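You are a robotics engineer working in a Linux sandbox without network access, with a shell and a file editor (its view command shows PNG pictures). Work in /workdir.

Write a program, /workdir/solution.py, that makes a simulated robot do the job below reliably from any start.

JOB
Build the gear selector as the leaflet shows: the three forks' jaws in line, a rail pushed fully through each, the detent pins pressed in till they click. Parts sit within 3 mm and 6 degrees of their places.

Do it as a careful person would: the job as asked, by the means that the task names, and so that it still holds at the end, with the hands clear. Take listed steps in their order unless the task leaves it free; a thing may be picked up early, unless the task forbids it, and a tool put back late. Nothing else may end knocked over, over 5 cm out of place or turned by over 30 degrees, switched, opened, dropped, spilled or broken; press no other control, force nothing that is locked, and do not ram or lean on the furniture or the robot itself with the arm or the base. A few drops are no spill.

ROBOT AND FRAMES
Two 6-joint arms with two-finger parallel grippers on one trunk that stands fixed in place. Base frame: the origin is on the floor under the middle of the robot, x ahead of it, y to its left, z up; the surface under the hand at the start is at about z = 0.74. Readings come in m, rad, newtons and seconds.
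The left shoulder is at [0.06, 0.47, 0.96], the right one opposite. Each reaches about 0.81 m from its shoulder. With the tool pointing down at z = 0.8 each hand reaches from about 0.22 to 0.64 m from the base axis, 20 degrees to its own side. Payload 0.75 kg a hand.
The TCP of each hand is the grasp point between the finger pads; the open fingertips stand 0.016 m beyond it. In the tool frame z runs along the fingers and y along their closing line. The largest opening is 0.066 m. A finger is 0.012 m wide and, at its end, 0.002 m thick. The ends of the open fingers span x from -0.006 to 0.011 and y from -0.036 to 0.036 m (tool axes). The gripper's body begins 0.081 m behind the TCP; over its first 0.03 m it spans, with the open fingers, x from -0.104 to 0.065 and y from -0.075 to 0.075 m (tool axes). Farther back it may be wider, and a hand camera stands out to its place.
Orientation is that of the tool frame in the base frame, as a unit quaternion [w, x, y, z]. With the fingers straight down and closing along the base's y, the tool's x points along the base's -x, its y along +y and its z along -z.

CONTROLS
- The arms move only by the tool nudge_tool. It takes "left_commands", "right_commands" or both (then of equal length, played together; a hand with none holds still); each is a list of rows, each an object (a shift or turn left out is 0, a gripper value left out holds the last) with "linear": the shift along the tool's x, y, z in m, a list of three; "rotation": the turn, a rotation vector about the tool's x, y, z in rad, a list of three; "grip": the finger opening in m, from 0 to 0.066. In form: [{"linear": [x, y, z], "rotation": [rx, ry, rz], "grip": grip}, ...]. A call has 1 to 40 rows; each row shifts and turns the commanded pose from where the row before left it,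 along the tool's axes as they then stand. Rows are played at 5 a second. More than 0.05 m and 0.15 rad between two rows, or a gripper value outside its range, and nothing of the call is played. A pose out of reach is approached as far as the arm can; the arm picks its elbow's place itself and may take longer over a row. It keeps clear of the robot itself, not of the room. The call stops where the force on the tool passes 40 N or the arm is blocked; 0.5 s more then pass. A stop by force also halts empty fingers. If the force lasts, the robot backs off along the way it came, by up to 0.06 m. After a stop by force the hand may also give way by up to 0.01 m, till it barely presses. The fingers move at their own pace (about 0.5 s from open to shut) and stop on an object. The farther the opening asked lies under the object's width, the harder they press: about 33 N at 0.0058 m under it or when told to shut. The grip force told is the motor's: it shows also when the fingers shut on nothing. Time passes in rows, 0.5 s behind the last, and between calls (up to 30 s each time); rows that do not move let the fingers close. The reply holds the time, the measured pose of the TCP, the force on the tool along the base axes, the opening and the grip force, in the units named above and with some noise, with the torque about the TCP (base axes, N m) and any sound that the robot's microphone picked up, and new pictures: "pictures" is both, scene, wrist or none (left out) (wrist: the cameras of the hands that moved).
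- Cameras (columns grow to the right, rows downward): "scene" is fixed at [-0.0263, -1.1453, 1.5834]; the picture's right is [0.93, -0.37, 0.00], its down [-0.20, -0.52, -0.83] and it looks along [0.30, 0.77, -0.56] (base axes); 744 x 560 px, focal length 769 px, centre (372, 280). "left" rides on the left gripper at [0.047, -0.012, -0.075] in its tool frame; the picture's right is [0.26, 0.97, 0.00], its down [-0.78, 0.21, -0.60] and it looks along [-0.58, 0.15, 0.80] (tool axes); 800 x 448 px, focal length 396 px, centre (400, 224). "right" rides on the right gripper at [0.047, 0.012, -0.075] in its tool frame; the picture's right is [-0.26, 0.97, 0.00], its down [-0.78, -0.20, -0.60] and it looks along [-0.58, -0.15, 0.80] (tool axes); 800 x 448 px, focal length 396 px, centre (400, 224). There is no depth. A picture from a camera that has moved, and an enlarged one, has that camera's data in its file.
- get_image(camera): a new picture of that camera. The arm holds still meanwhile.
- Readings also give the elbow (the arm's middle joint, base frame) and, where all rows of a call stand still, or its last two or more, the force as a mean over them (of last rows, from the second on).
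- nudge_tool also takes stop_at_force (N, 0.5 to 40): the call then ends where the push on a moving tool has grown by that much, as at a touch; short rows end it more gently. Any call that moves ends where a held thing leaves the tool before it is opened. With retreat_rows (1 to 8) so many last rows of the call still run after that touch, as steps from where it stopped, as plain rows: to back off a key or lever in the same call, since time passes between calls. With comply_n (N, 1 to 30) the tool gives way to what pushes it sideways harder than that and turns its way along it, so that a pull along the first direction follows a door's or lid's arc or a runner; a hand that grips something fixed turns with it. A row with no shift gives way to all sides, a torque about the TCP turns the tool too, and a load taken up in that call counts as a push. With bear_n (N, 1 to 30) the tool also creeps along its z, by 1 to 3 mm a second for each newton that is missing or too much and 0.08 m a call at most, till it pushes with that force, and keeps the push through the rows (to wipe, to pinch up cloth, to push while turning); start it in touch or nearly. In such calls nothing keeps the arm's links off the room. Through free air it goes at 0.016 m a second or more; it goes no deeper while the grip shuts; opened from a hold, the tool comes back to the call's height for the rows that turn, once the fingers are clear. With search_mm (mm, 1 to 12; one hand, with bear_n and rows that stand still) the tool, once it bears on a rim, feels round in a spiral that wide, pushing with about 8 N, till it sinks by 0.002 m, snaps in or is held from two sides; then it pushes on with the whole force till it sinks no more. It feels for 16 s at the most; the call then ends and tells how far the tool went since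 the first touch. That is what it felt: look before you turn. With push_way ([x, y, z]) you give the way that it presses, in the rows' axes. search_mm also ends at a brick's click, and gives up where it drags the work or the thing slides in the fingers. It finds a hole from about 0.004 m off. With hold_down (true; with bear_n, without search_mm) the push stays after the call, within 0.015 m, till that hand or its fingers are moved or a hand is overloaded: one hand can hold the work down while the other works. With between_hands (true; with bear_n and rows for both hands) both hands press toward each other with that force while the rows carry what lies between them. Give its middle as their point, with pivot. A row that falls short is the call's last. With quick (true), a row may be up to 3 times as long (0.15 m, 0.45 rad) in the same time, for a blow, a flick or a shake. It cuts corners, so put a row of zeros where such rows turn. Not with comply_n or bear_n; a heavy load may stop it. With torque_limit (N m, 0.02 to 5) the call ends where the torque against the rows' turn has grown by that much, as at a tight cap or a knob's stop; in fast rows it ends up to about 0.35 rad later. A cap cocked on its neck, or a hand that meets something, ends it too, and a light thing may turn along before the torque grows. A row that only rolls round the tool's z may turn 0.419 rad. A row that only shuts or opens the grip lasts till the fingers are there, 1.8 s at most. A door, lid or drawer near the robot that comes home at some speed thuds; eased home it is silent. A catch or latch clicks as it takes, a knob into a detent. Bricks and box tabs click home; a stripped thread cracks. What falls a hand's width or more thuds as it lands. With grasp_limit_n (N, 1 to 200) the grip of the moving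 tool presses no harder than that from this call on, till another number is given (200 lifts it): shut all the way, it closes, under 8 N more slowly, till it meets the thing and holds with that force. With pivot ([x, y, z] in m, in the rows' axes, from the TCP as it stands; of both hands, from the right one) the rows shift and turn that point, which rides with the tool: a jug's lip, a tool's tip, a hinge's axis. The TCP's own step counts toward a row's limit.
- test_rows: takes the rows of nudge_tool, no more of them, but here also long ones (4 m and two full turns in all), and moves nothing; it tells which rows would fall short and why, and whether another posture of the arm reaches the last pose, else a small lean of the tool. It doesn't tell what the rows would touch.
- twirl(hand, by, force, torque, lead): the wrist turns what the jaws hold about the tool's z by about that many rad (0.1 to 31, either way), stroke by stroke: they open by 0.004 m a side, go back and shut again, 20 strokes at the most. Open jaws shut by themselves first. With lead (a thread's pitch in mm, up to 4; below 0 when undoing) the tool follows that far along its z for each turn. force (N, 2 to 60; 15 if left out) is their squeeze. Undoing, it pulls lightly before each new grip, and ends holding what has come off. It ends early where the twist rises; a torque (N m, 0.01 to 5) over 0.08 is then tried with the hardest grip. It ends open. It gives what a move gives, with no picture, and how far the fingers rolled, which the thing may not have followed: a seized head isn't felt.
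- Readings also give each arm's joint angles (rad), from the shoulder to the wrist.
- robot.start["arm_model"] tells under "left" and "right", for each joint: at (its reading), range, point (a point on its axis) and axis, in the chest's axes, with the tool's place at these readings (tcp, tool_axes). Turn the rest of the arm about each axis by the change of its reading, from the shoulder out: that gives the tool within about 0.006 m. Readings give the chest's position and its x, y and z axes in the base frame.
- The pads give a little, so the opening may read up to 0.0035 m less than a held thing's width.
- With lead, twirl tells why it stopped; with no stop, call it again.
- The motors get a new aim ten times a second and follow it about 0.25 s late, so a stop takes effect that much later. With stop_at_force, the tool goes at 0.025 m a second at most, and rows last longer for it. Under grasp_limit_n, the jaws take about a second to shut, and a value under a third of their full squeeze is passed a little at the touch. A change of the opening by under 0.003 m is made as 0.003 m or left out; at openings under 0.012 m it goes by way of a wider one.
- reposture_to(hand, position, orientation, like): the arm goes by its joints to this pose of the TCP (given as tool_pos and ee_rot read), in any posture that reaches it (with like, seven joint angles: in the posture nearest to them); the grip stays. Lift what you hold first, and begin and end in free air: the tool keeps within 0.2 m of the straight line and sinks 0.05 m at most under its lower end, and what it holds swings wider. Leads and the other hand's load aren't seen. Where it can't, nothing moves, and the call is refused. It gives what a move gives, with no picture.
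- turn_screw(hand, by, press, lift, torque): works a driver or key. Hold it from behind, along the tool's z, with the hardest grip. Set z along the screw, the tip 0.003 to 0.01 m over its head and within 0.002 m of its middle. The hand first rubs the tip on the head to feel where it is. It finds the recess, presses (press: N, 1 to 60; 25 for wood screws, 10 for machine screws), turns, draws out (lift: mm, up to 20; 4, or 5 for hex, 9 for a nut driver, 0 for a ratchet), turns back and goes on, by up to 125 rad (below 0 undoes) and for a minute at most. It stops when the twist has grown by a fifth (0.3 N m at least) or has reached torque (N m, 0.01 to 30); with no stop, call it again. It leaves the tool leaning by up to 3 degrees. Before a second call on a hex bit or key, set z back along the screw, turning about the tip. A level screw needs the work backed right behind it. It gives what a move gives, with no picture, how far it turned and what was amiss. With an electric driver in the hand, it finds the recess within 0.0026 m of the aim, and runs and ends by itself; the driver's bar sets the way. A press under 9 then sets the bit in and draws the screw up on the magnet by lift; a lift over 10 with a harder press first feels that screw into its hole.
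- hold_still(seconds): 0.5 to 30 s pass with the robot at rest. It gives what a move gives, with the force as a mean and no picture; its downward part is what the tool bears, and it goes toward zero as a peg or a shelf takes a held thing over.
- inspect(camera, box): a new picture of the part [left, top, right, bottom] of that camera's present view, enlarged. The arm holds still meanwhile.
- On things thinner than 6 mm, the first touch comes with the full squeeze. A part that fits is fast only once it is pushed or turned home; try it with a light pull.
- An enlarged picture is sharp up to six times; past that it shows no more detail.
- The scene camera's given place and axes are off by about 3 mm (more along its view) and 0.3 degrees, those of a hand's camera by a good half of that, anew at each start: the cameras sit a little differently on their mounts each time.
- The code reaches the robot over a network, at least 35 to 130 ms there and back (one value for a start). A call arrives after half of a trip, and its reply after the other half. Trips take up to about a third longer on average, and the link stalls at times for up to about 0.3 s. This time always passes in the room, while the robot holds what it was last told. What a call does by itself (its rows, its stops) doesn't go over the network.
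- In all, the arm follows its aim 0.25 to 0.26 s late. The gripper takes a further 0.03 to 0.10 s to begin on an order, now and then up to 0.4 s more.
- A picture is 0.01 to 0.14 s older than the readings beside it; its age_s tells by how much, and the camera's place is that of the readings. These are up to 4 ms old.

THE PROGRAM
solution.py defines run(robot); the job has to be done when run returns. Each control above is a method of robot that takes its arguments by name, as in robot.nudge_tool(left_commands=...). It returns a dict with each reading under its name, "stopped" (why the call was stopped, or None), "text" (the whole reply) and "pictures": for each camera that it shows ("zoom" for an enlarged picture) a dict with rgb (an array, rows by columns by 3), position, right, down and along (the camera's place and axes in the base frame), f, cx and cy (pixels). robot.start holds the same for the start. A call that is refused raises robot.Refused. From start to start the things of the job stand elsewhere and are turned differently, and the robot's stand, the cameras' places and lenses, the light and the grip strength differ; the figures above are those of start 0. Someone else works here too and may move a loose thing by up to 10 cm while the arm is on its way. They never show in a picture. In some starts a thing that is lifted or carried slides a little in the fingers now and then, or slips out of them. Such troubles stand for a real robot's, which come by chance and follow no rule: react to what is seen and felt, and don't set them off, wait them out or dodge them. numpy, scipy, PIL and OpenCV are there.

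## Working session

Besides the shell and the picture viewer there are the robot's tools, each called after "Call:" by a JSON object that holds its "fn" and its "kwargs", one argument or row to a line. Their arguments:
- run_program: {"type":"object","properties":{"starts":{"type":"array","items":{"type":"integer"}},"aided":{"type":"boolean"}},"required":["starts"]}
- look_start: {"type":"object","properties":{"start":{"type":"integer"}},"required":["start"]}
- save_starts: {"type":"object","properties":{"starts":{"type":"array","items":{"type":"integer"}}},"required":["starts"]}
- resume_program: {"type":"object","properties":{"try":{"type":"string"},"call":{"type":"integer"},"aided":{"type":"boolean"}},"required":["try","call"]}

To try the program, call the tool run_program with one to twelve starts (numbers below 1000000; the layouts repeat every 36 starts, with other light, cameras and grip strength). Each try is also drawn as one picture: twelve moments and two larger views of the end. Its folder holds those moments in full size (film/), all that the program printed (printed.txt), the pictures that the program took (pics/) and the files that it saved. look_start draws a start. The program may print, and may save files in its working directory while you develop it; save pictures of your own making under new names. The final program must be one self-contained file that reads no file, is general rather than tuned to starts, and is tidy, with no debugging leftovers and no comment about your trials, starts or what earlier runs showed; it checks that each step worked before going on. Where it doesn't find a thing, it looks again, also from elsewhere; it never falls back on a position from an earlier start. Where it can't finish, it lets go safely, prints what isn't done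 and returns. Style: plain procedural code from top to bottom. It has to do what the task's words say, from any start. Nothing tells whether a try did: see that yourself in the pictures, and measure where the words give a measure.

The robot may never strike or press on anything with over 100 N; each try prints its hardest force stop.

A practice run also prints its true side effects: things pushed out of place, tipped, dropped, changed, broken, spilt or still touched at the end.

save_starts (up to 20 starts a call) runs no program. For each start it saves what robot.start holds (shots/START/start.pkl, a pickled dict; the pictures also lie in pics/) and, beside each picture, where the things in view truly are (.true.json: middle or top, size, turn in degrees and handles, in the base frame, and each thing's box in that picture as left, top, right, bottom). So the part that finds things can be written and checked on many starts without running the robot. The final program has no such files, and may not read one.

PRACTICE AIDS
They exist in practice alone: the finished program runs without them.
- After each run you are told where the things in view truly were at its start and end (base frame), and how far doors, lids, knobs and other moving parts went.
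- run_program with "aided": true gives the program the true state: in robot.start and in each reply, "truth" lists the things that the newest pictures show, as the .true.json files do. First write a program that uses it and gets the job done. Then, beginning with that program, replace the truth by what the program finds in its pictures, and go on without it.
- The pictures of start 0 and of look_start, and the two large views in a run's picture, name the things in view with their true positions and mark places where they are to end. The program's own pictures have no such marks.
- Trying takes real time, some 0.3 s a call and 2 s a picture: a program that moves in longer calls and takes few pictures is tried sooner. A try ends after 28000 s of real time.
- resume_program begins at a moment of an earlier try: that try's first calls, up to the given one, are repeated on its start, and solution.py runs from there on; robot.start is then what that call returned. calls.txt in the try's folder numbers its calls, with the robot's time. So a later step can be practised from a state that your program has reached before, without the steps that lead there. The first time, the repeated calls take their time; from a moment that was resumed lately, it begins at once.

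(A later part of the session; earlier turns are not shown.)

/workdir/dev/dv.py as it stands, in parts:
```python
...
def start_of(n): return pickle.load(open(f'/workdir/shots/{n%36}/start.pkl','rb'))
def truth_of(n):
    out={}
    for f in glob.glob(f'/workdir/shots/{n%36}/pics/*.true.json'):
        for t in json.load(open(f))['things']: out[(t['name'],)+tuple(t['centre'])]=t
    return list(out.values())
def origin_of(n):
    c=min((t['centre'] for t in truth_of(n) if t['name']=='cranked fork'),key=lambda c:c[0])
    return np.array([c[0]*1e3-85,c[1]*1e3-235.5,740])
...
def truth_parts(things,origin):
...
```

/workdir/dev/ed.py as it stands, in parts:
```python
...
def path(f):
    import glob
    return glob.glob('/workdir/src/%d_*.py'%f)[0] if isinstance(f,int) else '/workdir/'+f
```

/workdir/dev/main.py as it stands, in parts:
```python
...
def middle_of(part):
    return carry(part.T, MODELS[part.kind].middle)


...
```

```bash
cd /workdir; cat src/30_vision.py; sed -n 1,206p src/20_models.py | head -210
```

```text
# ------------------------------------------------------------------------------------------------ vision

def make_view(camera, picture):
    """A picture with what is known of its camera, and with the arms as they stood."""
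    rgb = picture["rgb"].astype(np.float32)
    red, green, blue = rgb.transpose(2, 0, 1)
    shades = np.dstack([rgb.mean(2), 1.5 * (red - green), blue - (red + green) / 2])
    view = Record(camera=camera, rgb=picture["rgb"], shades=cv2.GaussianBlur(shades, (0, 0), 0.6), f=picture["f"],
                  centre=np.array([picture["cx"], picture["cy"]]), size=np.array(rgb.shape[1::-1]),
                  told=told_pose(picture), grain=None, maps=None)
    if camera in HANDS:
        view.reading = solve_joints(camera, view.told @ inv(S.mount[camera]))
    if S.base is not None:
        view.T, view.readings = predict_camera(view)[0], {hand: arm.reading for hand, arm in S.arm.items()}
        view.arms = np.concatenate([arm_boxes(hand) for hand in HANDS])
        view.arms[:, 4] += 1.5
        view.arms = view.arms[[box_distance(view.T[:3, 3], b[None]) > 1 for b in view.arms]]
    return view


def told_pose(picture):
    axes = np.c_[picture["right"], picture["down"], picture["along"]]
    return pose(1000 * np.array(picture["position"]), Rotation.from_matrix(axes).as_matrix())


def project(view, points):
    """Pixels and depths of world points."""
    inside = (points - view.T[:3, 3]) @ view.T[:3, :3]
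    return view.centre + view.f * inside[..., :2] / np.maximum(inside[..., 2:], 1.0), inside[..., 2]


def pixel_rays(view, pixels):
    flat = (np.asarray(pixels, float) - view.centre) / view.f
    return unit(np.concatenate([flat, np.ones(flat.shape[:-1] + (1,))], -1) @ view.T[:3, :3].T)


def in_picture(view, pixels, depths):
    return (depths > 25) & ((pixels > 4) & (pixels < view.size - 4)).all(-1)


def shown_edges(model, T, view, screens=None):
    """The edge samples of a model at T that a view should show, with their pixels and normals there."""
    edges = model.edges
    eye = carry(inv(T), view.T[:3, 3])
    sight = unit(eye - edges[:, 0])
    first, second = (sight * edges[:, 2]).sum(1), (sight * edges[:, 3]).sum(1)
    outline = first * second <= 0
    faced = np.where(edges[:, 5, 0] > 0, outline, (np.maximum(first, second) > 0.15) | (first == 0))
    faced &= abs((sight * edges[:, 1]).sum(1)) < 0.97
    edges, outline = edges[faced], outline[faced]
    points = carry(T, edges[:, 0])
    pixels, depths = project(view, points)
    keep = in_picture(view, pixels, depths)
    if screens is not None:
        lifted = edges[keep, 0] + 0.5 * (edges[keep, 2] + edges[keep, 3])
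        keep[keep] = ~(hidden(lifted, eye, model.screens) | hidden(carry(T, lifted), view.T[:3, 3], screens))
    edges, points, pixels = edges[keep], points[keep], pixels[keep]
    normals = unit(project(view, points + 0.1 * edges[:, 1] @ T[:3, :3].T)[0] - pixels)[:, ::-1] * (1, -1)
    bright, outward = (np.sign(((project(view, points + 0.1 * side @ T[:3, :3].T)[0] - pixels) * normals).sum(1).round(6))
                       for side in (edges[:, 4], edges[:, 2] + edges[:, 3]))
    return Record(points=edges[:, 0], pixels=pixels, normals=normals, bright=bright, outward=outward * outline[keep],
                  weight=np.where(outline[keep], 1.0, 0.5), scale=view.f / depths[keep])


def find_edges(view, shown, reach):
    """How far along its normal the likeliest edge lies from each sample, in pixels, and how clear it is."""
    step = max(0.5, reach / 16)
    offsets = np.arange(-reach - 2 * step, reach + 2.01 * step, step)
    across = shown.pixels[:, None] + offsets[:, None] * shown.normals[:, None] - 0.5
    profile = 0
    for aside in (-1.2, 0, 1.2):
        spots = (across + aside * max(1, step) * shown.normals[:, None, ::-1] * (1, -1)).astype(np.float32)
        profile = profile + cv2.remap(view.shades, spots, None, cv2.INTER_LINEAR, borderMode=cv2.BORDER_REPLICATE) / 3
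    change = profile[:, 2:] - profile[:, :-2]
    slope = norm(change, axis=2)
    slope[shown.bright[:, None] * change[..., 0] < -0.5 * slope] = 0
    peak = (slope[:, 1:-1] >= slope[:, :-2]) & (slope[:, 1:-1] > slope[:, 2:])
    contrast = slope[:, 1:-1] / (profile[:, 2:-2, 0] + 40) / min(1, 2 * step)
    clear = peak * contrast ** 2 / (contrast ** 2 + 0.05 ** 2) * np.sqrt(np.minimum(contrast / 0.3, 1))
    best = np.argmax(clear * np.exp(-1.5 * (offsets[2:-2] / reach) ** 2), 1)
    rows = np.arange(len(best))
    before, top, after = (slope[rows, best + k] for k in range(3))
    between = np.clip(0.5 * (before - after) / np.minimum(before - 2 * top + after, -1e-6), -1, 1)
    return offsets[best + 2] + step * between, clear[rows, best]


def fit(model, T, views, belief, screens, reaches, slack=0.01):
    """Moves a model from T onto the edges that the views show; belief is the information held about T.

    Each view may be off sideways by about the slack, and may show things a little fat or thin. Gives the
    pose, the information that the views add, and for each view the edge found and the edge looked for.
    """
    start, faults = T, np.zeros((len(views), 3))
    information, found, sought = np.zeros((6, 6)), np.zeros(len(views)), np.zeros(len(views))
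    for reach in reaches:
        matches = []
        for k, view in enumerate(views):
            shown = shown_edges(model, T, view, np.concatenate([screens, view.arms]))
            if len(shown.points) >= 8:
                shown.effects = np.c_[shown.normals, shown.outward] * shown.scale[:, None]
                shown.pixels = shown.pixels + (shown.effects @ faults[k])[:, None] * shown.normals
                shown.reach = max(2.5, reach * np.median(shown.scale))
                offsets, shown.clear = find_edges(view, shown, shown.reach)
                matches.append((k, shown, (shown.pixels * shown.normals).sum(1) + offsets))
        for _ in range(3):
            information, pull, found, sought, ties = np.zeros((6, 6)), np.zeros(6), 0 * found, 0 * sought, []
            for k, shown, target in matches:
                into = inv(views[k].T) @ T
                inside = carry(into, shown.points)
                flat = inside[:, :2] / inside[:, 2:]
                miss = target - ((views[k].centre + views[k].f * flat) * shown.normals).sum(1)
                slope = views[k].f / inside[:, 2:] * np.c_[shown.normals, -(shown.normals * flat).sum(1)] @ into[:3, :3]
                J = np.c_[slope, np.cross(shown.points, slope), shown.effects]
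                rest = (miss - shown.effects @ faults[k]) / shown.reach
                weight = shown.weight * shown.clear / (1 + (rest / 0.3) ** 2)
                weight *= min(1, 40 / max(weight.sum(), 1)) / (0.5 ** 2 + (0.25 * shown.scale) ** 2)
                A = J.T @ (np.c_[J, miss] * weight[:, None])
                tie = np.linalg.solve(A[6:, 6:9] + np.diag(np.array([slack, slack, 0.15]) ** -2), np.delete(A[6:], (6, 7, 8), 1))
                information += A[:6, :6] - A[:6, 6:9] @ tie[:, :6]
                pull += A[:6, 9] - A[:6, 6:9] @ tie[:, 6]
                found[k], sought[k] = shown.weight @ (shown.clear * np.exp(-0.5 * (rest / 0.45) ** 2)), shown.weight.sum()
                ties.append((k, tie))
            step = np.linalg.solve(information + belief, pull + belief @ to_twist(inv(T) @ start))
            T = T @ from_twist(step)
            for k, tie in ties:
                faults[k] = tie @ np.r_[-step, 1]
    return Record(T=T, information=information, found=found, sought=sought, count=sought.sum(),
                  quality=found.sum() / max(sought.sum(), 1))


def believe(*spreads):
    """The information about a pose whose shifts (mm) and turns (degrees) are known so well."""
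    return np.diag(1 / (np.array(spreads) * (1, 1, 1, DEG, DEG, DEG)) ** 2)


def grain(view):
    """The direction of the edges about each pixel, as a vector of twice their normal's angle."""
    if view.grain is None:
        smooth = cv2.GaussianBlur(view.shades, (0, 0), 0.7)
        gx, gy = cv2.Sobel(smooth, -1, 1, 0) / 8, cv2.Sobel(smooth, -1, 0, 1) / 8
        doubled = np.dstack([(gx * gx - gy * gy).sum(2), 2 * (gx * gy).sum(2)])
        size = norm(doubled, axis=2) + 1e-6
        contrast = size / (smooth[..., 0] + 40) ** 2
        view.grain = cv2.GaussianBlur(doubled * (contrast / (contrast + 0.03 ** 2) / size)[..., None], (0, 0), 1.5)
    return view.grain


def agreement(view, pixels, normals):
    """How well the picture's edges at these pixels lie across these normals, from -1 to 1."""
    spots = np.clip(pixels, 0, view.size - 1).astype(int)
    there = grain(view)[spots[..., 1], spots[..., 0]] * in_picture(view, pixels, np.inf)[..., None]
    return there[..., 0] * (normals[..., 0] ** 2 - normals[..., 1] ** 2) + there[..., 1] * 2 * normals.prod(-1)


# ------------------------------------------------------------------------------------------- calibration
# The unknown errors: the base's place in the world, each arm's joint offsets, each camera's seat.

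JOINT_ERRORS = {"left": slice(6, 12), "right": slice(12, 18)}
CAMERA_ERRORS = {"left": slice(18, 24), "right": slice(24, 30), "scene": slice(30, 36)}
ERROR_SPREADS = np.r_[15, 15, 1.5, 3e-4, 3e-4, 0.03, [0.04] * 12, ([2.0] * 3 + [0.004] * 3) * 2, 4, 4, 8, [0.006] * 3]
MODEL_SLACK = np.diag(np.repeat([0.25, 0.0008], 3) ** 2)


def predict_camera(view):
    """A view's world pose by the calibration, and how a change of each error would move it."""
    J = np.zeros((6, len(S.errors)))
    J[:, :6] = np.eye(6)
    T = view.told
    if view.camera in HANDS:
        frames = links(view.camera, view.reading + S.errors[JOINT_ERRORS[view.camera]])
        J[:, JOINT_ERRORS[view.camera]] = adjoint(S.base) @ joint_twists(frames)
        T = frames[-1] @ S.mount[view.camera]
    T = S.base @ T @ from_twist(S.errors[CAMERA_ERRORS[view.camera]])
    J[:, CAMERA_ERRORS[view.camera]] = adjoint(T)
    return T, J


def calibrate():
    """Solves for the errors from all the views that were placed against the fixtures."""
    for _ in range(4):
        information = np.diag(ERROR_SPREADS ** -2.0)
        pull = -information @ S.errors
        for fix in S.fixes:
            T, J = predict_camera(fix)
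            miss = to_twist(fix.T @ inv(T))
            weight = fix.weight / (1 + miss @ fix.weight @ miss / 30) if fix.used else fix.weight
            fix.used = True
            information += J.T @ weight @ J
            pull += J.T @ weight @ miss
        S.covariance = inv(information)
        S.errors = S.errors + S.covariance @ pull
        S.base = from_twist(S.errors[:6]) @ S.first_base


def swing_onto_fixtures(view, reach=70):
    """Turns a view whose aim is only roughly known till the fixtures' edges meet the picture's."""
    field = np.pad(grain(view), ((reach, reach), (reach, reach), (0, 0)))
    start, best = view.T, (0, view.T)
    for roll, closer in product(np.arange(-6, 7, 2) * DEG, (-10, 0, 10)):
        view.T = start @ shift(z=closer) @ turn(2, roll)
        shown = shown_edges(FIXTURES, np.eye(4), view, view.arms)
        score = np.zeros((2 * reach + 1, 2 * reach + 1), np.float32)
        for (x, y), (a, b) in zip(shown.pixels[::2].astype(int), shown.normals[::2]):
            score += field[y:y + len(score), x:x + len(score)] @ np.float32([a * a - b * b, 2 * a * b])
        if score.max() > best[0]:
            middle = shown.pixels.mean(0)
            moved = middle + np.unravel_index(score.argmax(), score.shape)[::-1] - reach
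            swing = np.cross(pixel_rays(view, moved), pixel_rays(view, middle)) @ view.T[:3, :3]
            best = (score.max(), view.T @ from_twist(np.r_[NOTHING, swing]))
    view.T = best[1]


def localise(view, keep=False):
    """Places a view against the fixtures if it shows enough of them, and adds it to the calibration."""
    predicted, J = predict_camera(view)
    covariance = J @ S.covariance @ J.T + 4 * MODEL_SLACK
    doubt = np.sqrt(np.trace(covariance[:3, :3]))
    if doubt > 6 and view.camera in HANDS:
        swing_onto_fixtures(view)
    reaches = (8, 6, 4, 3, 2, 1.2, 0.8) if doubt > 3 else (2.5, 1.5, 0.8)
    result = fit(FIXTURES, np.eye(4), [view], inv(covariance), part_screens(), reaches)
    view.quality, view.count = result.quality, result.count
    view.placed = result.count >= 60 and result.quality >= 0.3
    if not view.placed:
        view.T = predicted
        return view
    view.T = inv(result.T) @ view.T
    weight = inv(inv(result.information + believe(1e3, 1e3, 1e3, 90, 90, 90)) + MODEL_SLACK)
    S.fixes.append(Record(camera=view.camera, told=view.told, reading=getattr(view, "reading", None), T=view.T,
                          weight=weight, used=False))
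    if not keep:
        calibrate()
    return view


def find_housing(picture):
    """Seeks the fixtures over the whole bench in the scene picture, and starts the calibration there."""
    view = make_view("scene", picture)
    view.T, best = view.told, (0, None)
    shifts = np.array([(x, y, 0) for x in np.arange(-180, 181, 4.0) for y in np.arange(-280, 281, 4.0)])
    for yaw in np.arange(-12, 13, 3) * DEG:
        T = shift(420, 0, BENCH_HEIGHT) @ turn(2, yaw)
        shown = shown_edges(FIXTURES, T, view, np.zeros((0, 5, 3)))
        score = sum(agreement(view, project(view, point + shifts)[0], normal)
                    for point, normal in zip(carry(T, shown.points[::9]), shown.normals[::9]))
        if score.max() > best[0]:
            best = (score.max(), pose(shifts[score.argmax()]) @ T)
    S.base = S.first_base = inv(best[1])
    S.errors, S.covariance, S.fixes = np.zeros(36), np.diag(ERROR_SPREADS ** 2), []
    return localise(make_view("scene", picture))


def part_screens(but=None):
    return np.concatenate([np.zeros((0, 5, 3))] + [carry_boxes(part.T, MODELS[part.kind].screens)
                                                    for part in S.parts if part is not but])


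# ------------------------------------------------------------------------------------------------ models
# An edge sample has six rows: its place, its direction, the normals of the two faces that meet there, the
# side that is known to be brighter, and (1, 0, 0) if it shows only as an outline.

NOTHING = np.zeros(3)


def line_edges(a, b, normals=(NOTHING, NOTHING), bright=NOTHING, smooth=False, trim=0.0, step=3.0):
    a, b = np.array(a, float), np.array(b, float)
    length = norm(b - a)
    count = max(1, round((length - 2 * trim) / step))
    spots = trim + (np.arange(count) + 0.5) / count * (length - 2 * trim)
    return [(a + s * unit(b - a), unit(b - a), *normals, bright, smooth * X) for s in spots]


def circle_edges(middle, normal, radius, bright=0, count=16):
    rays = [np.cos(a) * X + np.sin(a) * np.cross(normal, X) for a in np.arange(count) * 2 * np.pi / count]
    return [(middle + radius * r, np.cross(normal, r), normal, normal, bright * r, NOTHING) for r in rays]


def rectangle_edges(x0, x1, y0, y1, z, bright=0, trim=2.0):
    corners = [(x0, y0, z), (x1, y0, z), (x1, y1, z), (x0, y1, z)]
    return [e for k, out in enumerate((-Y, X, Y, -X))
            for e in line_edges(corners[k], corners[(k + 1) % 4], bright=bright * out, trim=trim)]


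def loft_edges(rings, step=2.0):
    """The convex edges of a solid that runs through rings of corners, counterclockwise about its axis."""
    rings = np.array(rings, float)
    ahead = np.roll(rings, -1, axis=1)
    axis = unit(rings[-1].mean(0) - rings[0].mean(0))
    sides = unit(np.cross(ahead[:-1] - rings[:-1], rings[1:] - rings[:-1]))
    faces = np.concatenate([[0 * rings[0] - axis], sides, [0 * rings[0] + axis]])
    found = []
    for k, m in np.ndindex(rings.shape[:2]):
        found.append((rings[k, m], ahead[k, m], faces[k, m], faces[k + 1, m], -1))
        if k < len(sides):
            found.append((rings[k, m], rings[k + 1, m], sides[k, m - 1], sides[k, m], 1))
    return [e for a, b, n1, n2, sense in found if sense * np.cross(n1, n2) @ (b - a) > 1e-6
            for e in line_edges(a, b, (n1, n2), smooth=n1 @ n2 > 0.9, step=step)]


def slab_edges(outline, half):
    """A solid with this outline in x and z, reaching so far to both sides in y."""
    return loft_edges([[(x, y, z) for x, z in outline] for y in (half, -half)])


def round_edges(profile, step=2.0):
    """A solid of revolution about z from its (z, radius) corners."""
    angles = np.arange(24) * 2 * np.pi / 24
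    return loft_edges([np.c_[r * np.cos(angles), r * np.sin(angles), 0 * angles + z] for z, r in profile], step)


def make_model(edges, boxes, core=1.0, **more):
    """The boxes hold the thing; shrunk, and narrowed to the core of a round thing, they hide what is behind.

    A part also has a middle, a key point that goes in first, and details (place, radius) worth a close look.
    """
    boxes = np.concatenate(boxes)
    screens = boxes.copy()
    screens[:, 4] = np.maximum(screens[:, 4] * (core, core, 1) - 0.4, 0.1)
    return Record(edges=np.array(edges), boxes=boxes, screens=screens, **more)


FLOOR, BORE_HEIGHT, BRIDGE_TOP, POCKET_TOP = 20.0, 40.0, 60.0, 28.0
WALL_FACE, PIN_ROW = -101.8, 70.0
LANES = (-38.0, 0.0, 38.0)
POCKET_ROWS = (22.0, -20.0, -62.0)


def fixture_model():
    """The housing on its plate, with the three racks beside it."""
    edges, boxes = [], []

    def block(x0, x1, y0, y1, z0, z1, trim=2.0, foot=0, posts=False):
        boxes.append(box(x0, x1, y0, y1, z0, z1))
        edges.extend(rectangle_edges(x0, x1, y0, y1, z1, trim=trim))
        if foot is not None:
            edges.extend(rectangle_edges(x0, x1, y0, y1, max(z0, 0.5), foot, trim))
        for x, y in product((x0, x1), (y0, y1)) if posts else ():
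            edges.extend(line_edges((x, y, z0), (x, y, z1), trim=trim))

    def pocket(x0, x1, y0, y1, z0, z1, wall=3.0):
        edges.extend(rectangle_edges(x0, x1, y0, y1, z1) + rectangle_edges(x0, x1, y0, y1, z0)
                     + rectangle_edges(x0 + wall, x1 - wall, y0 + wall, y1 - wall, z1 - 1.2, trim=1.5))
        boxes.extend([box(x0, x0 + wall, y0, y1, z0, z1), box(x1 - wall, x1, y0, y1, z0, z1),
                      box(x0, x1, y0, y0 + wall, z0, z1), box(x0, x1, y1 - wall, y1, z0, z1)])

    block(-75.8, 75.8, -121.8, 121.8, 0, 12.1, foot=1, posts=True)
    block(-64, 64, -107.1, 101.1, 12.1, 19.9, trim=6, foot=-1)
    block(-57.9, 57.9, WALL_FACE, -88.2, FLOOR, 54.8, trim=4, posts=True)
    block(-57.9, 57.9, 82.8, 95.8, FLOOR, 60.1, trim=4, posts=True)
    block(-57.9, 57.9, 58, 82.8, 49.2, 60.1, trim=4, posts=True)
    for side in (-1, 1):
        block(*sorted((side * 57.5, side * 60.6)), -88.2, 82.8, FLOOR, 29.8, trim=4)
        for y in (-114, 114):
            edges += circle_edges(np.array([side * 68, y, 14.8]), Z, 4.0, -1, 8)
        for y in (-60, 55):
            edges += circle_edges(np.array([side * 70, y, 18.9]), Z, 3.0, 0, 8)
            boxes.append(box(side * 62, side * 75, y - 6, y + 6, 12, 19))
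    for x in LANES:
        edges += circle_edges(np.array([x, PIN_ROW, 59.4]), Z, 6.1, 1)
        for y, normal in ((WALL_FACE, -Y), (-88.2, Y), (95.8, Y)):
            edges += circle_edges(np.array([x, y, BORE_HEIGHT]), normal, 7.6)
    for (x0, x1), y in zip(((-57.2, -4.7), (-19.2, 19.2), (4.7, 57.2)), POCKET_ROWS):
        pocket(x0, x1, y - 15.3, y + 15.3, FLOOR, POCKET_TOP)

    block(1, 169, 173.1, 247, 0, 4.1, foot=None)
    for x, y1 in ((25, 225.8), (85, 240.3), (145, 240.3)):
        pocket(x - 15.5, x + 15.5, 187, y1, 4.1, 12.5)
    for x, y in product((55, 115), (179, 239)):
        edges += circle_edges(np.array([x, y, 6.8]), Z, 3.2, 0, 6)
    block(-68.1, -32, 153.1, 297.2, 0, 16, trim=3, posts=True)
    for y in (177, 225, 273):
        edges += circle_edges(np.array([-50, y, 16]), Z, 6.5, 1)
    block(70, 190, -340, -190, 0, 3.8, foot=None)
    for y in (-213, -317.3):
        boxes.append(box(72, 188, y - 5, y + 5, 3.8, 16))
        for x0, x1 in ((72, 81.2), (94.8, 123.2), (136.8, 165.2), (178.8, 188)):
            block(x0, x1, y - 5, y + 5, 16, 21.3, trim=1, foot=None)
    return make_model(edges, boxes)


def fork_model(crank):
    """Origin under the hub, y along the bore, z up; the jaws stand crank mm towards x."""
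    edges = slab_edges([(-15.9, 0), (15.9, 0), (15.9, 23.7), (12, 32), (-12, 32), (-15.9, 23.7)], 11.6)
    boxes = [box(-16, 16, -11.7, 11.7, 0, 24), box(-12, 12, -11.7, 11.7, 24, 32)]
    for side in (-1, 1):
        edges += circle_edges(np.array([0, side * 11.6, BORE_HEIGHT - FLOOR]), side * Y, 7.8)
        x0, x1 = sorted((crank + side * 28.2, crank + side * 38.8))
        edges += slab_edges([(x0, 92.4), (x1, 92.4), (x1, 109.9), (x0, 109.9)], 6.0)
        boxes.append(box(x0, x1, -6, 6, 92.4, 110))
    arc = np.linspace(-84, 84, 13) * DEG
    edges += slab_edges([(crank + r * np.sin(a), 96.1 - r * np.cos(a)) for r, angles in ((38, arc), (30, arc[::-1])) for a in angles], 5.0)
    boxes += [carry_boxes(shift(crank, 0, 96.1) @ turn(1, -a), box(-8, 8, -5, 5, -38, -30)) for a in arc[1::2]]
    if crank:
        edges += slab_edges([(-12, 32), (12.5, 32), (31.3, 58.7), (9.5, 71.7)], 5.0)
        edges += slab_edges([(15.9, 0), (31, 0), (31, 7.2), (15.9, 7.2)], 11.6)
        boxes += [carry_boxes(shift(0.5, 0, 32) @ turn(1, 30 * DEG), box(-11, 11, -5, 5, -5, 38)), box(16, 31, -11.7, 11.7, 0, 7.2)]
    else:
        edges += slab_edges([(-10.8, 32), (10.8, 32), (10.8, 61), (-10.8, 61)], 5.0)
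        boxes.append(box(-10.8, 10.8, -5, 5, 32, 62))
    edges = np.array(edges)
    outside = [box_distance(edges[:, 0] + edges[:, k], np.concatenate(boxes)) > 0.1 for k in (2, 3)]
    middle = np.array([crank * 0.7, 0, 58])
    return make_model(edges[outside[0] & outside[1]], boxes, round=False, middle=middle, key=NOTHING, details=[(middle, 72)])


RAIL_LENGTH, KNOB_LENGTH, PIN_LENGTH, HEAD_LENGTH = 225.0, 25.0, 27.5, 12.0


def rail_model():
    """Origin at the knob's free end, z towards the tip."""
    profile = [(0, 7.5), (1.5, 9), (KNOB_LENGTH - 1, 9), (KNOB_LENGTH, 8), (KNOB_LENGTH, 6), (191.5, 6), (194.5, 4.2), (198.5, 4.2),
               (201.5, 6), (RAIL_LENGTH - 6, 6), (RAIL_LENGTH, 3.5)]
    return make_model(round_edges(profile, 3.0), [box(-9, 9, -9, 9, 0, KNOB_LENGTH), box(-6, 6, -6, 6, KNOB_LENGTH, RAIL_LENGTH)],
                      core=0.75, round=True, middle=RAIL_LENGTH / 2 * Z, key=RAIL_LENGTH * Z, details=[(32 * Z, 45), (193 * Z, 45)])


def pin_model():
    """Origin on top of the head, z towards the tip."""
    profile = [(0, 8), (1, 9), (HEAD_LENGTH, 9), (HEAD_LENGTH, 6), (23.5, 6), (24.5, 5)]
    return make_model(round_edges(profile, 1.0), [box(-9, 9, -9, 9, 0, HEAD_LENGTH), box(-6, 6, -6, 6, HEAD_LENGTH, PIN_LENGTH - 2)],
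                      core=0.75, round=True, middle=10.0 * Z, key=PIN_LENGTH * Z, details=[(12 * Z, 30)])


def leaflet_model():
    """Origin in the middle of the card's lower edge, x away from the reader."""
    lean = turn(1, 30 * DEG)
    card = lean @ turn(1, -90 * DEG)
    edges = np.array(rectangle_edges(6, 303, -210, 210, 2, bright=-1, trim=5))[::2] @ card[:3, :3].T
    return make_model(edges, [carry_boxes(lean, box(-1, 40, -213, 213, 0, 306)), box(30, 195, -213, 213, 0, 60)])


LEAFLET = leaflet_model()
FIXTURES = fixture_model()
MODELS = {"cranked fork": fork_model(38.0), "straight fork": fork_model(0.0), "rail": rail_model(), "pin": pin_model()}


# A finger's section at some z of the tool: its x from and to, and its two faces beyond the opening.
FINGER_PROFILE = np.array([(-72, -21, 22, 8, 30), (-46, -28, 30, 6, 30), (-33, -23, 21, 5, 25), (-20, -17, 17.5, 3.5, 18),
                           (0, -9, 13, 0.5, 8), (16, -3, 9.5, 0, 3)])
HAND_BOXES = np.concatenate([box(-19, 19, -76, 76, -98, -72), box(19, 63, -27, 27, -96, -72), box(-107, -35, -22, 22, -136, -96),
                             box(-35, 15, -22, 22, -131, -98), box(-32, 32, -32, 32, -225, -131)])
LINK_BOXES = (box(-70, 70, -70, 70, -130, 30), box(-45, 45, -45, 45, 0, UPPER_ARM + 20), box(-32, 32, -32, 32, -20, FOREARM))


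def finger_section(z):
    return [np.interp(z, FINGER_PROFILE[:, 0], column) for column in FINGER_PROFILE[:, 1:].T]


def finger_boxes(opening):
    """The fingers in the tool frame, in slices from the tip to the root."""
    boxes, levels = [], (16, 10, 3, -5, -14, -24, -35, -48, -72)
    for side, (z0, z1) in product((-1, 1), zip(levels, levels[1:])):
        x0, x1, inner, outer = finger_section(max(z1, -46))
        boxes.append(box(x0, x1, side * (opening / 2 + inner - 1), side * (opening / 2 + outer), z0, z1))
    return np.concatenate(boxes)


def arm_boxes(hand, q=None):
    frames = links(hand, posture(hand) if q is None else q)
    gripper = np.concatenate([HAND_BOXES, finger_boxes(S.arm[hand].opening)])
    return np.concatenate([carry_boxes(S.base @ T, b) for T, b in zip(frames[:3] + frames[4:], LINK_BOXES + (gripper,))])
```

```bash
cd /workdir; cat dev/lg.sh dev/build.sh dev/ed.py; ls runs | tail -8; bash dev/lg.sh 031_start100 150 | awk '/examined.*rail/{c++} c>=4' | head -70
```

```text
#!/bin/bash
# brief log of a run
grep -v "view call\|  step\|measure_held\|  refit\| grip \|take_hold left\|^part" /workdir/runs/$1*/log.txt | cut -c1-${2:-130}
#!/bin/bash
cat /workdir/src/*.py > /workdir/dev/main.py
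def sub(f,a,b,cnt=1):
    f=path(f); s=open(f).read(); assert a in s,(f,a); open(f,'w').write(s.replace(a,b,cnt))
def cut(f,a,b,new):
    f=path(f); s=open(f).read(); i=s.index(a); j=s.index(b,i+1) if b else len(s); open(f,'w').write(s[:i]+new+s[j:])
def path(f):
    import glob
    return glob.glob('/workdir/src/%d_*.py'%f)[0] if isinstance(f,int) else '/workdir/'+f
027_start3
028_start3
029_start3
030_start3
031_start100
031_start101
031_start102
031_start103
 examined 604 rail [  36.5 -352.4    6.7] [-0.42  0.91 -0.01] short None 
MOVE 604 rai r c1.3(0.4+0.9) w12 tilt 14/14 cpu 141
 crept 651 feed_in left -0.5
 crept 679 feed_in left -0.1
 examined 700 rail [ -0.2 -81.3  40. ] [-0.01  1.    0.  ] short 66.95431448953174 [  0.4 -67.   -0.1]
PUSH_RAIL 707
    play taken up
 crept 762 feed_in left -3.0
 examined 789 rail [  1.1 -14.   39.1] [ 0.01  1.   -0.01] short -0.3249317802986553 [-0.3  0.3  0.2]
TROUBLE in examine 805 the rail isn't where it was
SURVEY 812
TROUBLE in examine 827 the rail isn't where it was
SURVEY 834
TROUBLE in examine 849 the rail isn't where it was
SURVEY 856
TROUBLE in examine 871 the rail isn't where it was
SURVEY 878
TROUBLE in examine 893 the rail isn't where it was
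SURVEY 900
TROUBLE in examine 915 the rail isn't where it was
SURVEY 922
TROUBLE in examine 937 the rail isn't where it was
SURVEY 944
TROUBLE in examine 959 the rail isn't where it was
SURVEY 966
TROUBLE in examine 981 the rail isn't where it was
SURVEY 988
TROUBLE in examine 1003 the rail isn't where it was
SURVEY 1010
TROUBLE in examine 1025 the rail isn't where it was
SURVEY 1032
TROUBLE in examine 1062 the rail isn't where it was
SURVEY 1069
TROUBLE in examine 1084 the rail isn't where it was
SURVEY 1091
TROUBLE in examine 1106 the rail isn't where it was
SURVEY 1113
TROUBLE in examine 1128 the rail isn't where it was
SURVEY 1135
TROUBLE in examine 1150 the rail isn't where it was
SURVEY 1157
TROUBLE in examine 1172 the rail isn't where it was
```

```bash
cd /workdir; for r in 100 102 103; do echo == $r; grep "^part rail" runs/031_start$r/log.txt | head -9; done; grep -A22 "examined 789" runs/031_start100/log.txt | cut -c1-170; ls runs/031_start100; ls -la runs/031_start100/rec.pkl; python3 - <<'E'
import sys; sys.path.insert(0,'/workdir/dev')
from dv import *
for n in (100,102,103,101):
    print(n,[ (middle_of(p).round(),p.T[:3,2].round(2)) for p in truth_parts(truth_of(n),origin_of(n)) if p.kind=='rail'], (np.array(start_of(n)['pictures']['scene']['position'])*1e3-origin_of(n)).round())
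E
```

```text
== 100
part rail [ 126.  -269.1   20.8] [-0.03  1.   -0.02] 0.49
part rail [ 265.6 -284.9    9.8] [ 1.   -0.02 -0.03] 0.45
part rail [ 64.  -20.9  30.8] [ 0.01 -1.   -0.02] 0.39
part rail [ 38.1 -13.6  40.1] [0. 1. 0.] 0.45
part rail [ 64.  -20.9  30.8] [ 0.01 -1.   -0.02] 0.39
part rail [  36.9 -352.4    6.7] [-0.42  0.91 -0.02] 0.59
part rail [ 38.1 -13.6  40.1] [0. 1. 0.] 0.45
part rail [  1.1 -14.   39.1] [ 0.01  1.   -0.01] 0.59
part rail [ 124.3 -286.6   24.2] [-0.11  0.98  0.15] 0.43
== 102
part rail [  -8.5 -241.8    7.2] [ 0.25 -0.97 -0.02] 0.52
part rail [125.    1.5   7.6] [-0.   -1.   -0.01] 0.48
part rail [ 66.8 -19.1  21. ] [ 0.01 -1.   -0.04] 0.35
part rail [125.    1.5   7.6] [-0.   -1.   -0.01] 0.48
part rail [ 66.8 -19.1  21. ] [ 0.01 -1.   -0.04] 0.35
part rail [  34.3 -238.6    8.4] [ 0.09  1.   -0.01] 0.47
part rail [ -0.9 -13.3  39. ] [-0.  1. -0.] 0.48
part rail [ 38.  -13.3  40.1] [-0.  1.  0.] 0.47
part rail [-207.5 -399.7   13.6] [-0.   -1.    0.02] 0.39
== 103
part rail [134.2 -40.6   6.7] [-0.41 -0.91 -0.02] 0.59
part rail [  -2.  -281.4    8.3] [-0.64  0.77  0.01] 0.53
part rail [ 63.7 -18.   32. ] [ 0.01 -1.   -0.03] 0.40
part rail [134.2 -40.6   6.7] [-0.41 -0.91 -0.02] 0.59
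part rail [  -2.  -281.4    8.3] [-0.64  0.77  0.01] 0.53
part rail [335.6 833.1  11.5] [0.33 0.94 0.04] 0.36
part rail [134.2 -40.6   6.7] [-0.41 -0.91 -0.02] 0.59
part rail [  -2.  -281.4    8.3] [-0.64  0.77  0.01] 0.53
part rail [335.6 833.1  11.5] [0.33 0.94 0.04] 0.36
 examined 789 rail [  1.1 -14.   39.1] [ 0.01  1.   -0.01] short -0.3249317802986553 [-0.3  0.3  0.2]
  view call 791 scene q 0.68 n 2214 corr 0.2mm 0.01deg
  view call 797 scene q 0.68 n 2214 corr 0.2mm 0.01deg
  view call 802 right q 0.46 n 1147 corr 0.2mm 0.04deg
  refit 805 rail q 0.26 n 381 doubt 0.61 [ 1.2 -0.4  0.5  0.1 -0.4  0. ] s0.52 s0.51 r0.12 r0.12
TROUBLE in examine 805 the rail isn't where it was
  view call 807 scene q 0.68 n 2322 corr 0.2mm 0.01deg
SURVEY 812
  view call 813 scene q 0.68 n 2322 corr 0.2mm 0.01deg
part cranked fork [-11.8  22.3  78.3] [-0.  0.  1.] 0.52
part straight fork [  0.3 -19.9  78.5] [-0. -0.  1.] 0.49
part cranked fork [ 11.6 -61.6  78.4] [-0.   -0.01  1.  ] 0.46
part pin [-149.7   52.5    9.1] [-0.64 -0.77 -0.02] 0.58
part pin [ 15.5 295.4  10.5] [-0.06 -1.    0.01] 0.56
part pin [113.9 334.7  11.8] [ 0.78  0.47 -0.42] 0.40
part rail [ 38.1 -13.6  40.1] [0. 1. 0.] 0.45
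part rail [  1.1 -14.   39.1] [ 0.01  1.   -0.01] 0.59
part rail [ 124.3 -286.6   24.2] [-0.11  0.98  0.15] 0.43
  view call 819 scene q 0.68 n 2311 corr 0.2mm 0.01deg
  view call 824 right q 0.62 n 223 corr 1.9mm 0.12deg
  refit 827 rail q 0.13 n 512 doubt 0.67 [-0.6 -0.6  0.3 -0.3 -0.2 -0. ] s0.24 s0.12 r0.07 r0.08
TROUBLE in examine 827 the rail isn't where it was
  view call 829 scene q 0.68 n 2322 corr 0.2mm 0.01deg
calls.txt
film
film.png
log.txt
pics
printed.txt
rec.pkl
snap1016.pkl
snap1053.pkl
snap1075.pkl
snap1097.pkl
snap1119.pkl
snap1141.pkl
snap1163.pkl
snap139.pkl
snap231.pkl
snap250.pkl
snap309.pkl
snap371.pkl
snap387.pkl
snap492.pkl
snap50.pkl
snap573.pkl
snap595.pkl
snap707.pkl
snap796.pkl
snap818.pkl
snap840.pkl
snap862.pkl
snap884.pkl
snap906.pkl
snap928.pkl
snap950.pkl
snap972.pkl
snap994.pkl
solution.py
-rw-r--r-- 1 agent agent 294601794 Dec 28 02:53 runs/031_start100/rec.pkl
100 [(array([  36., -352.,    7.]), array([-0.42,  0.91, -0.01])), (array([ 130., -270.,   22.]), array([-0.,  1.,  0.])), (array([ 266., -284.,   10.]), array([ 1.  , -0.02,  0.  ]))] [-798.  678. 1495.]
102 [(array([125.,   2.,   7.]), array([-0.  , -1.  , -0.01])), (array([ 130., -294.,   22.]), array([-0.,  1.,  0.])), (array([  -8., -242.,    7.]), array([ 0.24, -0.97, -0.01]))] [-397. -518.  870.]
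103 [(array([  -2., -280.,    7.]), array([-0.63,  0.78, -0.01])), (array([ 130., -270.,   22.]), array([-0.,  1.,  0.])), (array([134., -42.,   7.]), array([-0.41, -0.91, -0.01]))] [-305. -687.  637.]
101 [(array([  88., -270.,   22.]), array([-0.,  1.,  0.])), (array([ 130., -270.,   22.]), array([-0.,  1.,  0.])), (array([ -17., -224.,   13.]), array([-0.37, -0.93,  0.  ]))] [-381. -732.  629.]
```

```bash
cd /workdir; df -h /workdir | tail -1; free -m; ls runs/031_start102/pics | head -8; ls runs/031_start102/pics | wc -l; head -12 runs/031_start102/calls.txt | cut -c1-150; for r in 100 101 102 103; do echo == $r; awk '/PUSH_RAIL/{p=1} p&&/step/{l[n++%7]=$0} p&&(/crept.*feed_in/||/TROUBLE/){for(i=n-5;i<n;i++)print l[i%7]; print; p=0}' runs/031_start$r/log.txt | cut -c1-120 | head -14; done
```

```text
/dev/vda        252G   11G   71G  13% /
               total        used        free      shared  buff/cache   available
Mem:            3984         372        3257          13         593        3611
Swap:              0           0           0
000_left.json
000_left.png
000_right.json
000_right.png
000_scene.json
000_scene.png
004_scene.json
004_scene.png
1410
1 2.1 s reposture_to
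2 5.0 s reposture_to
3 5.1 s get_image
4 16.3 s nudge_tool
5 17.4 s hold_still
6 17.6 s get_image
7 22.2 s nudge_tool
8 23.2 s hold_still
9 23.4 s get_image
10 28.5 s nudge_tool
11 29.6 s hold_still
12 29.7 s get_image
== 100
    step 542 behind 2.9 left -1.4 side [ 0.7  0.  -1. ] rot [-6.  1. -2.] F [-19. -22.  16.] 
    step 543 behind 4.5 left -1.5 side [ 1.   0.  -1.2] rot [-7.  3. -6.] F [-19. -23.  17.] 
    step 544 behind 5.9 left -1.6 side [ 1.2  0.  -1.5] rot [-8.  4. -9.] F [-19. -23.  17.] 
    step 545 behind 7.2 left -1.7 side [ 1.4  0.  -1.5] rot [ -9.   3. -10.] F [-18. -24.  16.] 
    step 546 behind 8.4 left -1.9 side [ 1.7  0.  -1.6] rot [-10.   5. -13.] F [-19. -26.  16.] 
 crept 546 feed_in left -1.9
    step 757 behind 5.6 left -1.7 side [ 0.9  0.  -0.6] rot [ 0.  1. -4.] F [-18. -24.  18.] 
    step 758 behind 6.8 left -2.1 side [ 1.1  0.  -1.3] rot [-4.  1. -4.] F [-22. -26.  18.] 
    step 759 behind 7.6 left -2.3 side [ 1.3  0.  -1.4] rot [-5.  4. -8.] F [-18. -25.  18.] 
    step 760 behind 8.1 left -2.7 side [ 1.9  0.  -1.6] rot [ -6.   4. -12.] F [-18. -26.  18.] 
    step 762 behind 8.4 left -3.0 side [ 2.   0.  -1.9] rot [-12.   5. -15.] F [-15. -23.   7.] 
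 crept 762 feed_in left -3.0
== 101
    step 630 behind 0.0 left -0.9 side [ 0.1  0.  -0.7] rot [-3. 10. -9.] F [-8. -8.  4.] 
    step 631 behind 2.1 left -0.9 side [ 0.2  0.  -0.7] rot [-4. 11. -9.] F [-10. -10.   7.] 
    step 632 behind 4.2 left -1.0 side [ 0.5  0.  -0.7] rot [ -4.  10. -10.] F [-10. -14.   9.] 
    step 633 behind 6.2 left -1.0 side [ 0.5  0.  -0.8] rot [-5. 11. -9.] F [-11. -17.  12.] 
    step 634 behind 8.2 left -1.1 side [ 0.5  0.  -0.8] rot [ -5.  11. -10.] F [-11. -19.  13.] 
 crept 634 feed_in left -1.1
    step 870 behind 1.0 left -1.3 side [0.4 0.  0.4] rot [-12.  -1.  -7.] F [ -7. -10.  -2.] 
    step 871 behind 2.6 left -1.3 side [0.7 0.  0.1] rot [-13.  -1.  -7.] F [ -6. -12.  -2.] 
    step 872 behind 4.3 left -1.3 side [0.8 0.  0. ] rot [-14.  -2.  -7.] F [ -7. -13.   1.] 
    step 873 behind 6.0 left -1.5 side [0.9 0.  0.1] rot [-14.  -2.  -8.] F [ -9. -17.   4.] 
    step 874 behind 7.5 left -1.4 side [ 1.   0.  -0.1] rot [-16.  -4.  -7.] F [-12. -20.   5.] 
 crept 874 feed_in left -1.4
    step 1074 behind 3.9 left -2.1 side [ 0.7  0.  -0.2] rot [-1.  6. -6.] F [-12. -21.  17.] 
    step 1075 behind 4.7 left -2.0 side [ 0.7  0.  -0.4] rot [-2.  5. -6.] F [-14. -21.  17.] 
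== 102
    step 719 behind 0.0 left -1.0 side [ 0.3  0.  -0.5] rot [ -3. -11.  -2.] F [-14. -13.   8.] 
    step 720 behind 1.9 left -1.1 side [ 0.2  0.  -0.6] rot [ -4. -11.  -1.] F [-14. -15.  11.] 
    step 721 behind 3.8 left -1.1 side [ 0.5  0.  -0.6] rot [ -5. -10.  -2.] F [-18. -18.  12.] 
    step 722 behind 5.7 left -1.2 side [ 0.5  0.  -0.6] rot [-6. -9. -2.] F [-21. -22.  14.] 
    step 723 behind 7.5 left -1.2 side [ 0.7  0.  -0.7] rot [-7. -8. -3.] F [-22. -26.  16.] 
 crept 723 feed_in left -1.2
    step 1124 behind 0.0 left -1.3 side [-0.1  0.  -0.2] rot [ 2. -6.  3.] F [-12. -11.  10.] 
    step 1125 behind 0.9 left -1.4 side [-0.2  0.  -0.4] rot [ 1. -5.  3.] F [-14. -15.  11.] 
    step 1126 behind 2.5 left -1.4 side [-0.1  0.  -0.5] rot [ 0. -3.  1.] F [-15. -19.  13.] 
    step 1127 behind 4.1 left -1.5 side [ 0.   0.  -0.5] rot [-0. -2.  0.] F [-18. -23.  16.] 
    step 1128 behind 5.6 left -1.5 side [ 0.2  0.  -0.6] rot [-1. -1. -1.] F [-20. -25.  19.] 
TROUBLE in steer 1130 the right arm was stopped: stopped in row 2 (right hand): the force on the tool passed its limit a
== 103
    step 588 behind 1.3 left -1.2 side [ 0.9  0.  -0. ] rot [-3.  2. -5.] F [-11. -10.   5.] 
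    step 589 behind 3.1 left -1.1 side [ 0.9  0.  -0.1] rot [-4.  2. -4.] F [-14. -12.   9.] 
    step 590 behind 5.0 left -1.2 side [ 1.   0.  -0.2] rot [-5.  3. -4.] F [-16. -13.  10.] 
    step 591 behind 6.7 left -1.4 side [ 1.   0.  -0.2] rot [-5.  3. -4.] F [-19. -17.  11.] 
    step 592 behind 8.3 left -1.4 side [ 1.1  0.  -0.2] rot [-6.  3. -4.] F [-20. -20.  13.] 
 crept 592 feed_in left -1.4
    step 791 behind 3.2 left -1.5 side [ 0.6  0.  -0. ] rot [-10.   5.  -3.] F [-12. -17.  10.] 
    step 792 behind 4.7 left -1.6 side [ 0.7  0.  -0.2] rot [-11.   6.  -2.] F [-14. -19.  12.] 
    step 793 behind 6.1 left -1.6 side [ 0.7  0.  -0.2] rot [-12.   6.  -1.] F [-15. -21.  13.] 
    step 794 behind 7.4 left -2.0 side [ 0.8  0.  -0.6] rot [-14.   7.  -3.] F [-15. -22.  13.] 
    step 795 behind 8.3 left -2.1 side [ 0.7  0.  -1.1] rot [-16.  10.  -5.] F [-16. -22.  14.] 
 crept 795 feed_in left -2.1
```

```bash
cd /workdir; ls runs/031_start102/pics | grep png | sort -n | sed -n '1,12p;700,705p' | tr '\n' ' '; echo; grep -n "get_image\|inspect" runs/031_start102/calls.txt | sed -n '1,8p;$p'; du -sh runs/031_start102/pics runs; grep -n "rec.pkl" dev/*.py | cut -c1-110
```

```text
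000_left.png 000_right.png 000_scene.png 004_scene.png 008_left.png 012_left.png 016_left.png 020_left.png 024_left.png 030_right.png 034_right.png 038_right.png 1672_right.png 1673_zoom.png 1674_zoom.png 1678_right.png 1679_zoom.png 1680_zoom.png 
3:3 5.1 s get_image
6:6 17.6 s get_image
9:9 23.4 s get_image
12:12 29.7 s get_image
15:15 34.6 s get_image
18:18 42.2 s get_image
22:22 55.0 s get_image
25:25 61.7 s get_image
1635:1635 2805.6 s inspect
312M	runs/031_start102/pics
6.1G	runs
dev/dv.py:43:        pickle.dump(dict(start=pk(s.start),calls=[(n,k,pk(r)) for n,k,r in s.calls],extra=extra),
dev/dv.py:51:        d=pickle.load(open(rundir(run)+'/rec.pkl','rb')); s.start=unpk(d['start']); s.calls=d['ca
dev/dv.py:123:        S.__dict__.update(pickle.load(open(rundir(run)+'/snap%d.pkl'%call,'rb'))); S.robot=robot
dev/dv.py:181:    d=pickle.load(open(rundir(run)+'/rec.pkl','rb')); begin(Replay(start=unpk(d['start']))); out
dev/dv.py:215:    d=pickle.load(open(rundir(run)+'/rec.pkl','rb')); out=[]; cmd={}; rd=read_joints
dev/pics.py:2:d=pickle.load(open(rundir(sys.argv[1])+'/rec.pkl','rb')); ims=[]
dev/t29.py:2:d=pickle.load(open(rundir(sys.argv[1])+'/rec.pkl','rb')); h='right'
dev/t30.py:12:    d=pickle.load(open(rundir('015_start16')+'/rec.pkl','rb'))
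dev/t31.py:3:for f in sorted(glob.glob('/workdir/runs/0*/rec.pkl')):
dev/t32.py:3:d=pickle.load(open(rundir(sys.argv[1])+'/rec.pkl','rb')); begin(Replay(start=unpk(d['start']))); 
dev/t33.py:3:d=pickle.load(open(rundir(sys.argv[1])+'/rec.pkl','rb')); begin(Replay(start=unpk(d['start']))); 
dev/t37.py:2:d=pickle.load(open(rundir('015_start16')+'/rec.pkl','rb'))
dev/t40.py:3:d=pickle.load(open(rundir('022_start5')+'/rec.pkl','rb')); ims=[]
dev/t50.py:4:    d=pickle.load(open(rundir(run)+'/rec.pkl','rb')); cmd={}
dev/t51.py:3:d=pickle.load(open(rundir(run)+'/rec.pkl','rb')); cmd={}
```

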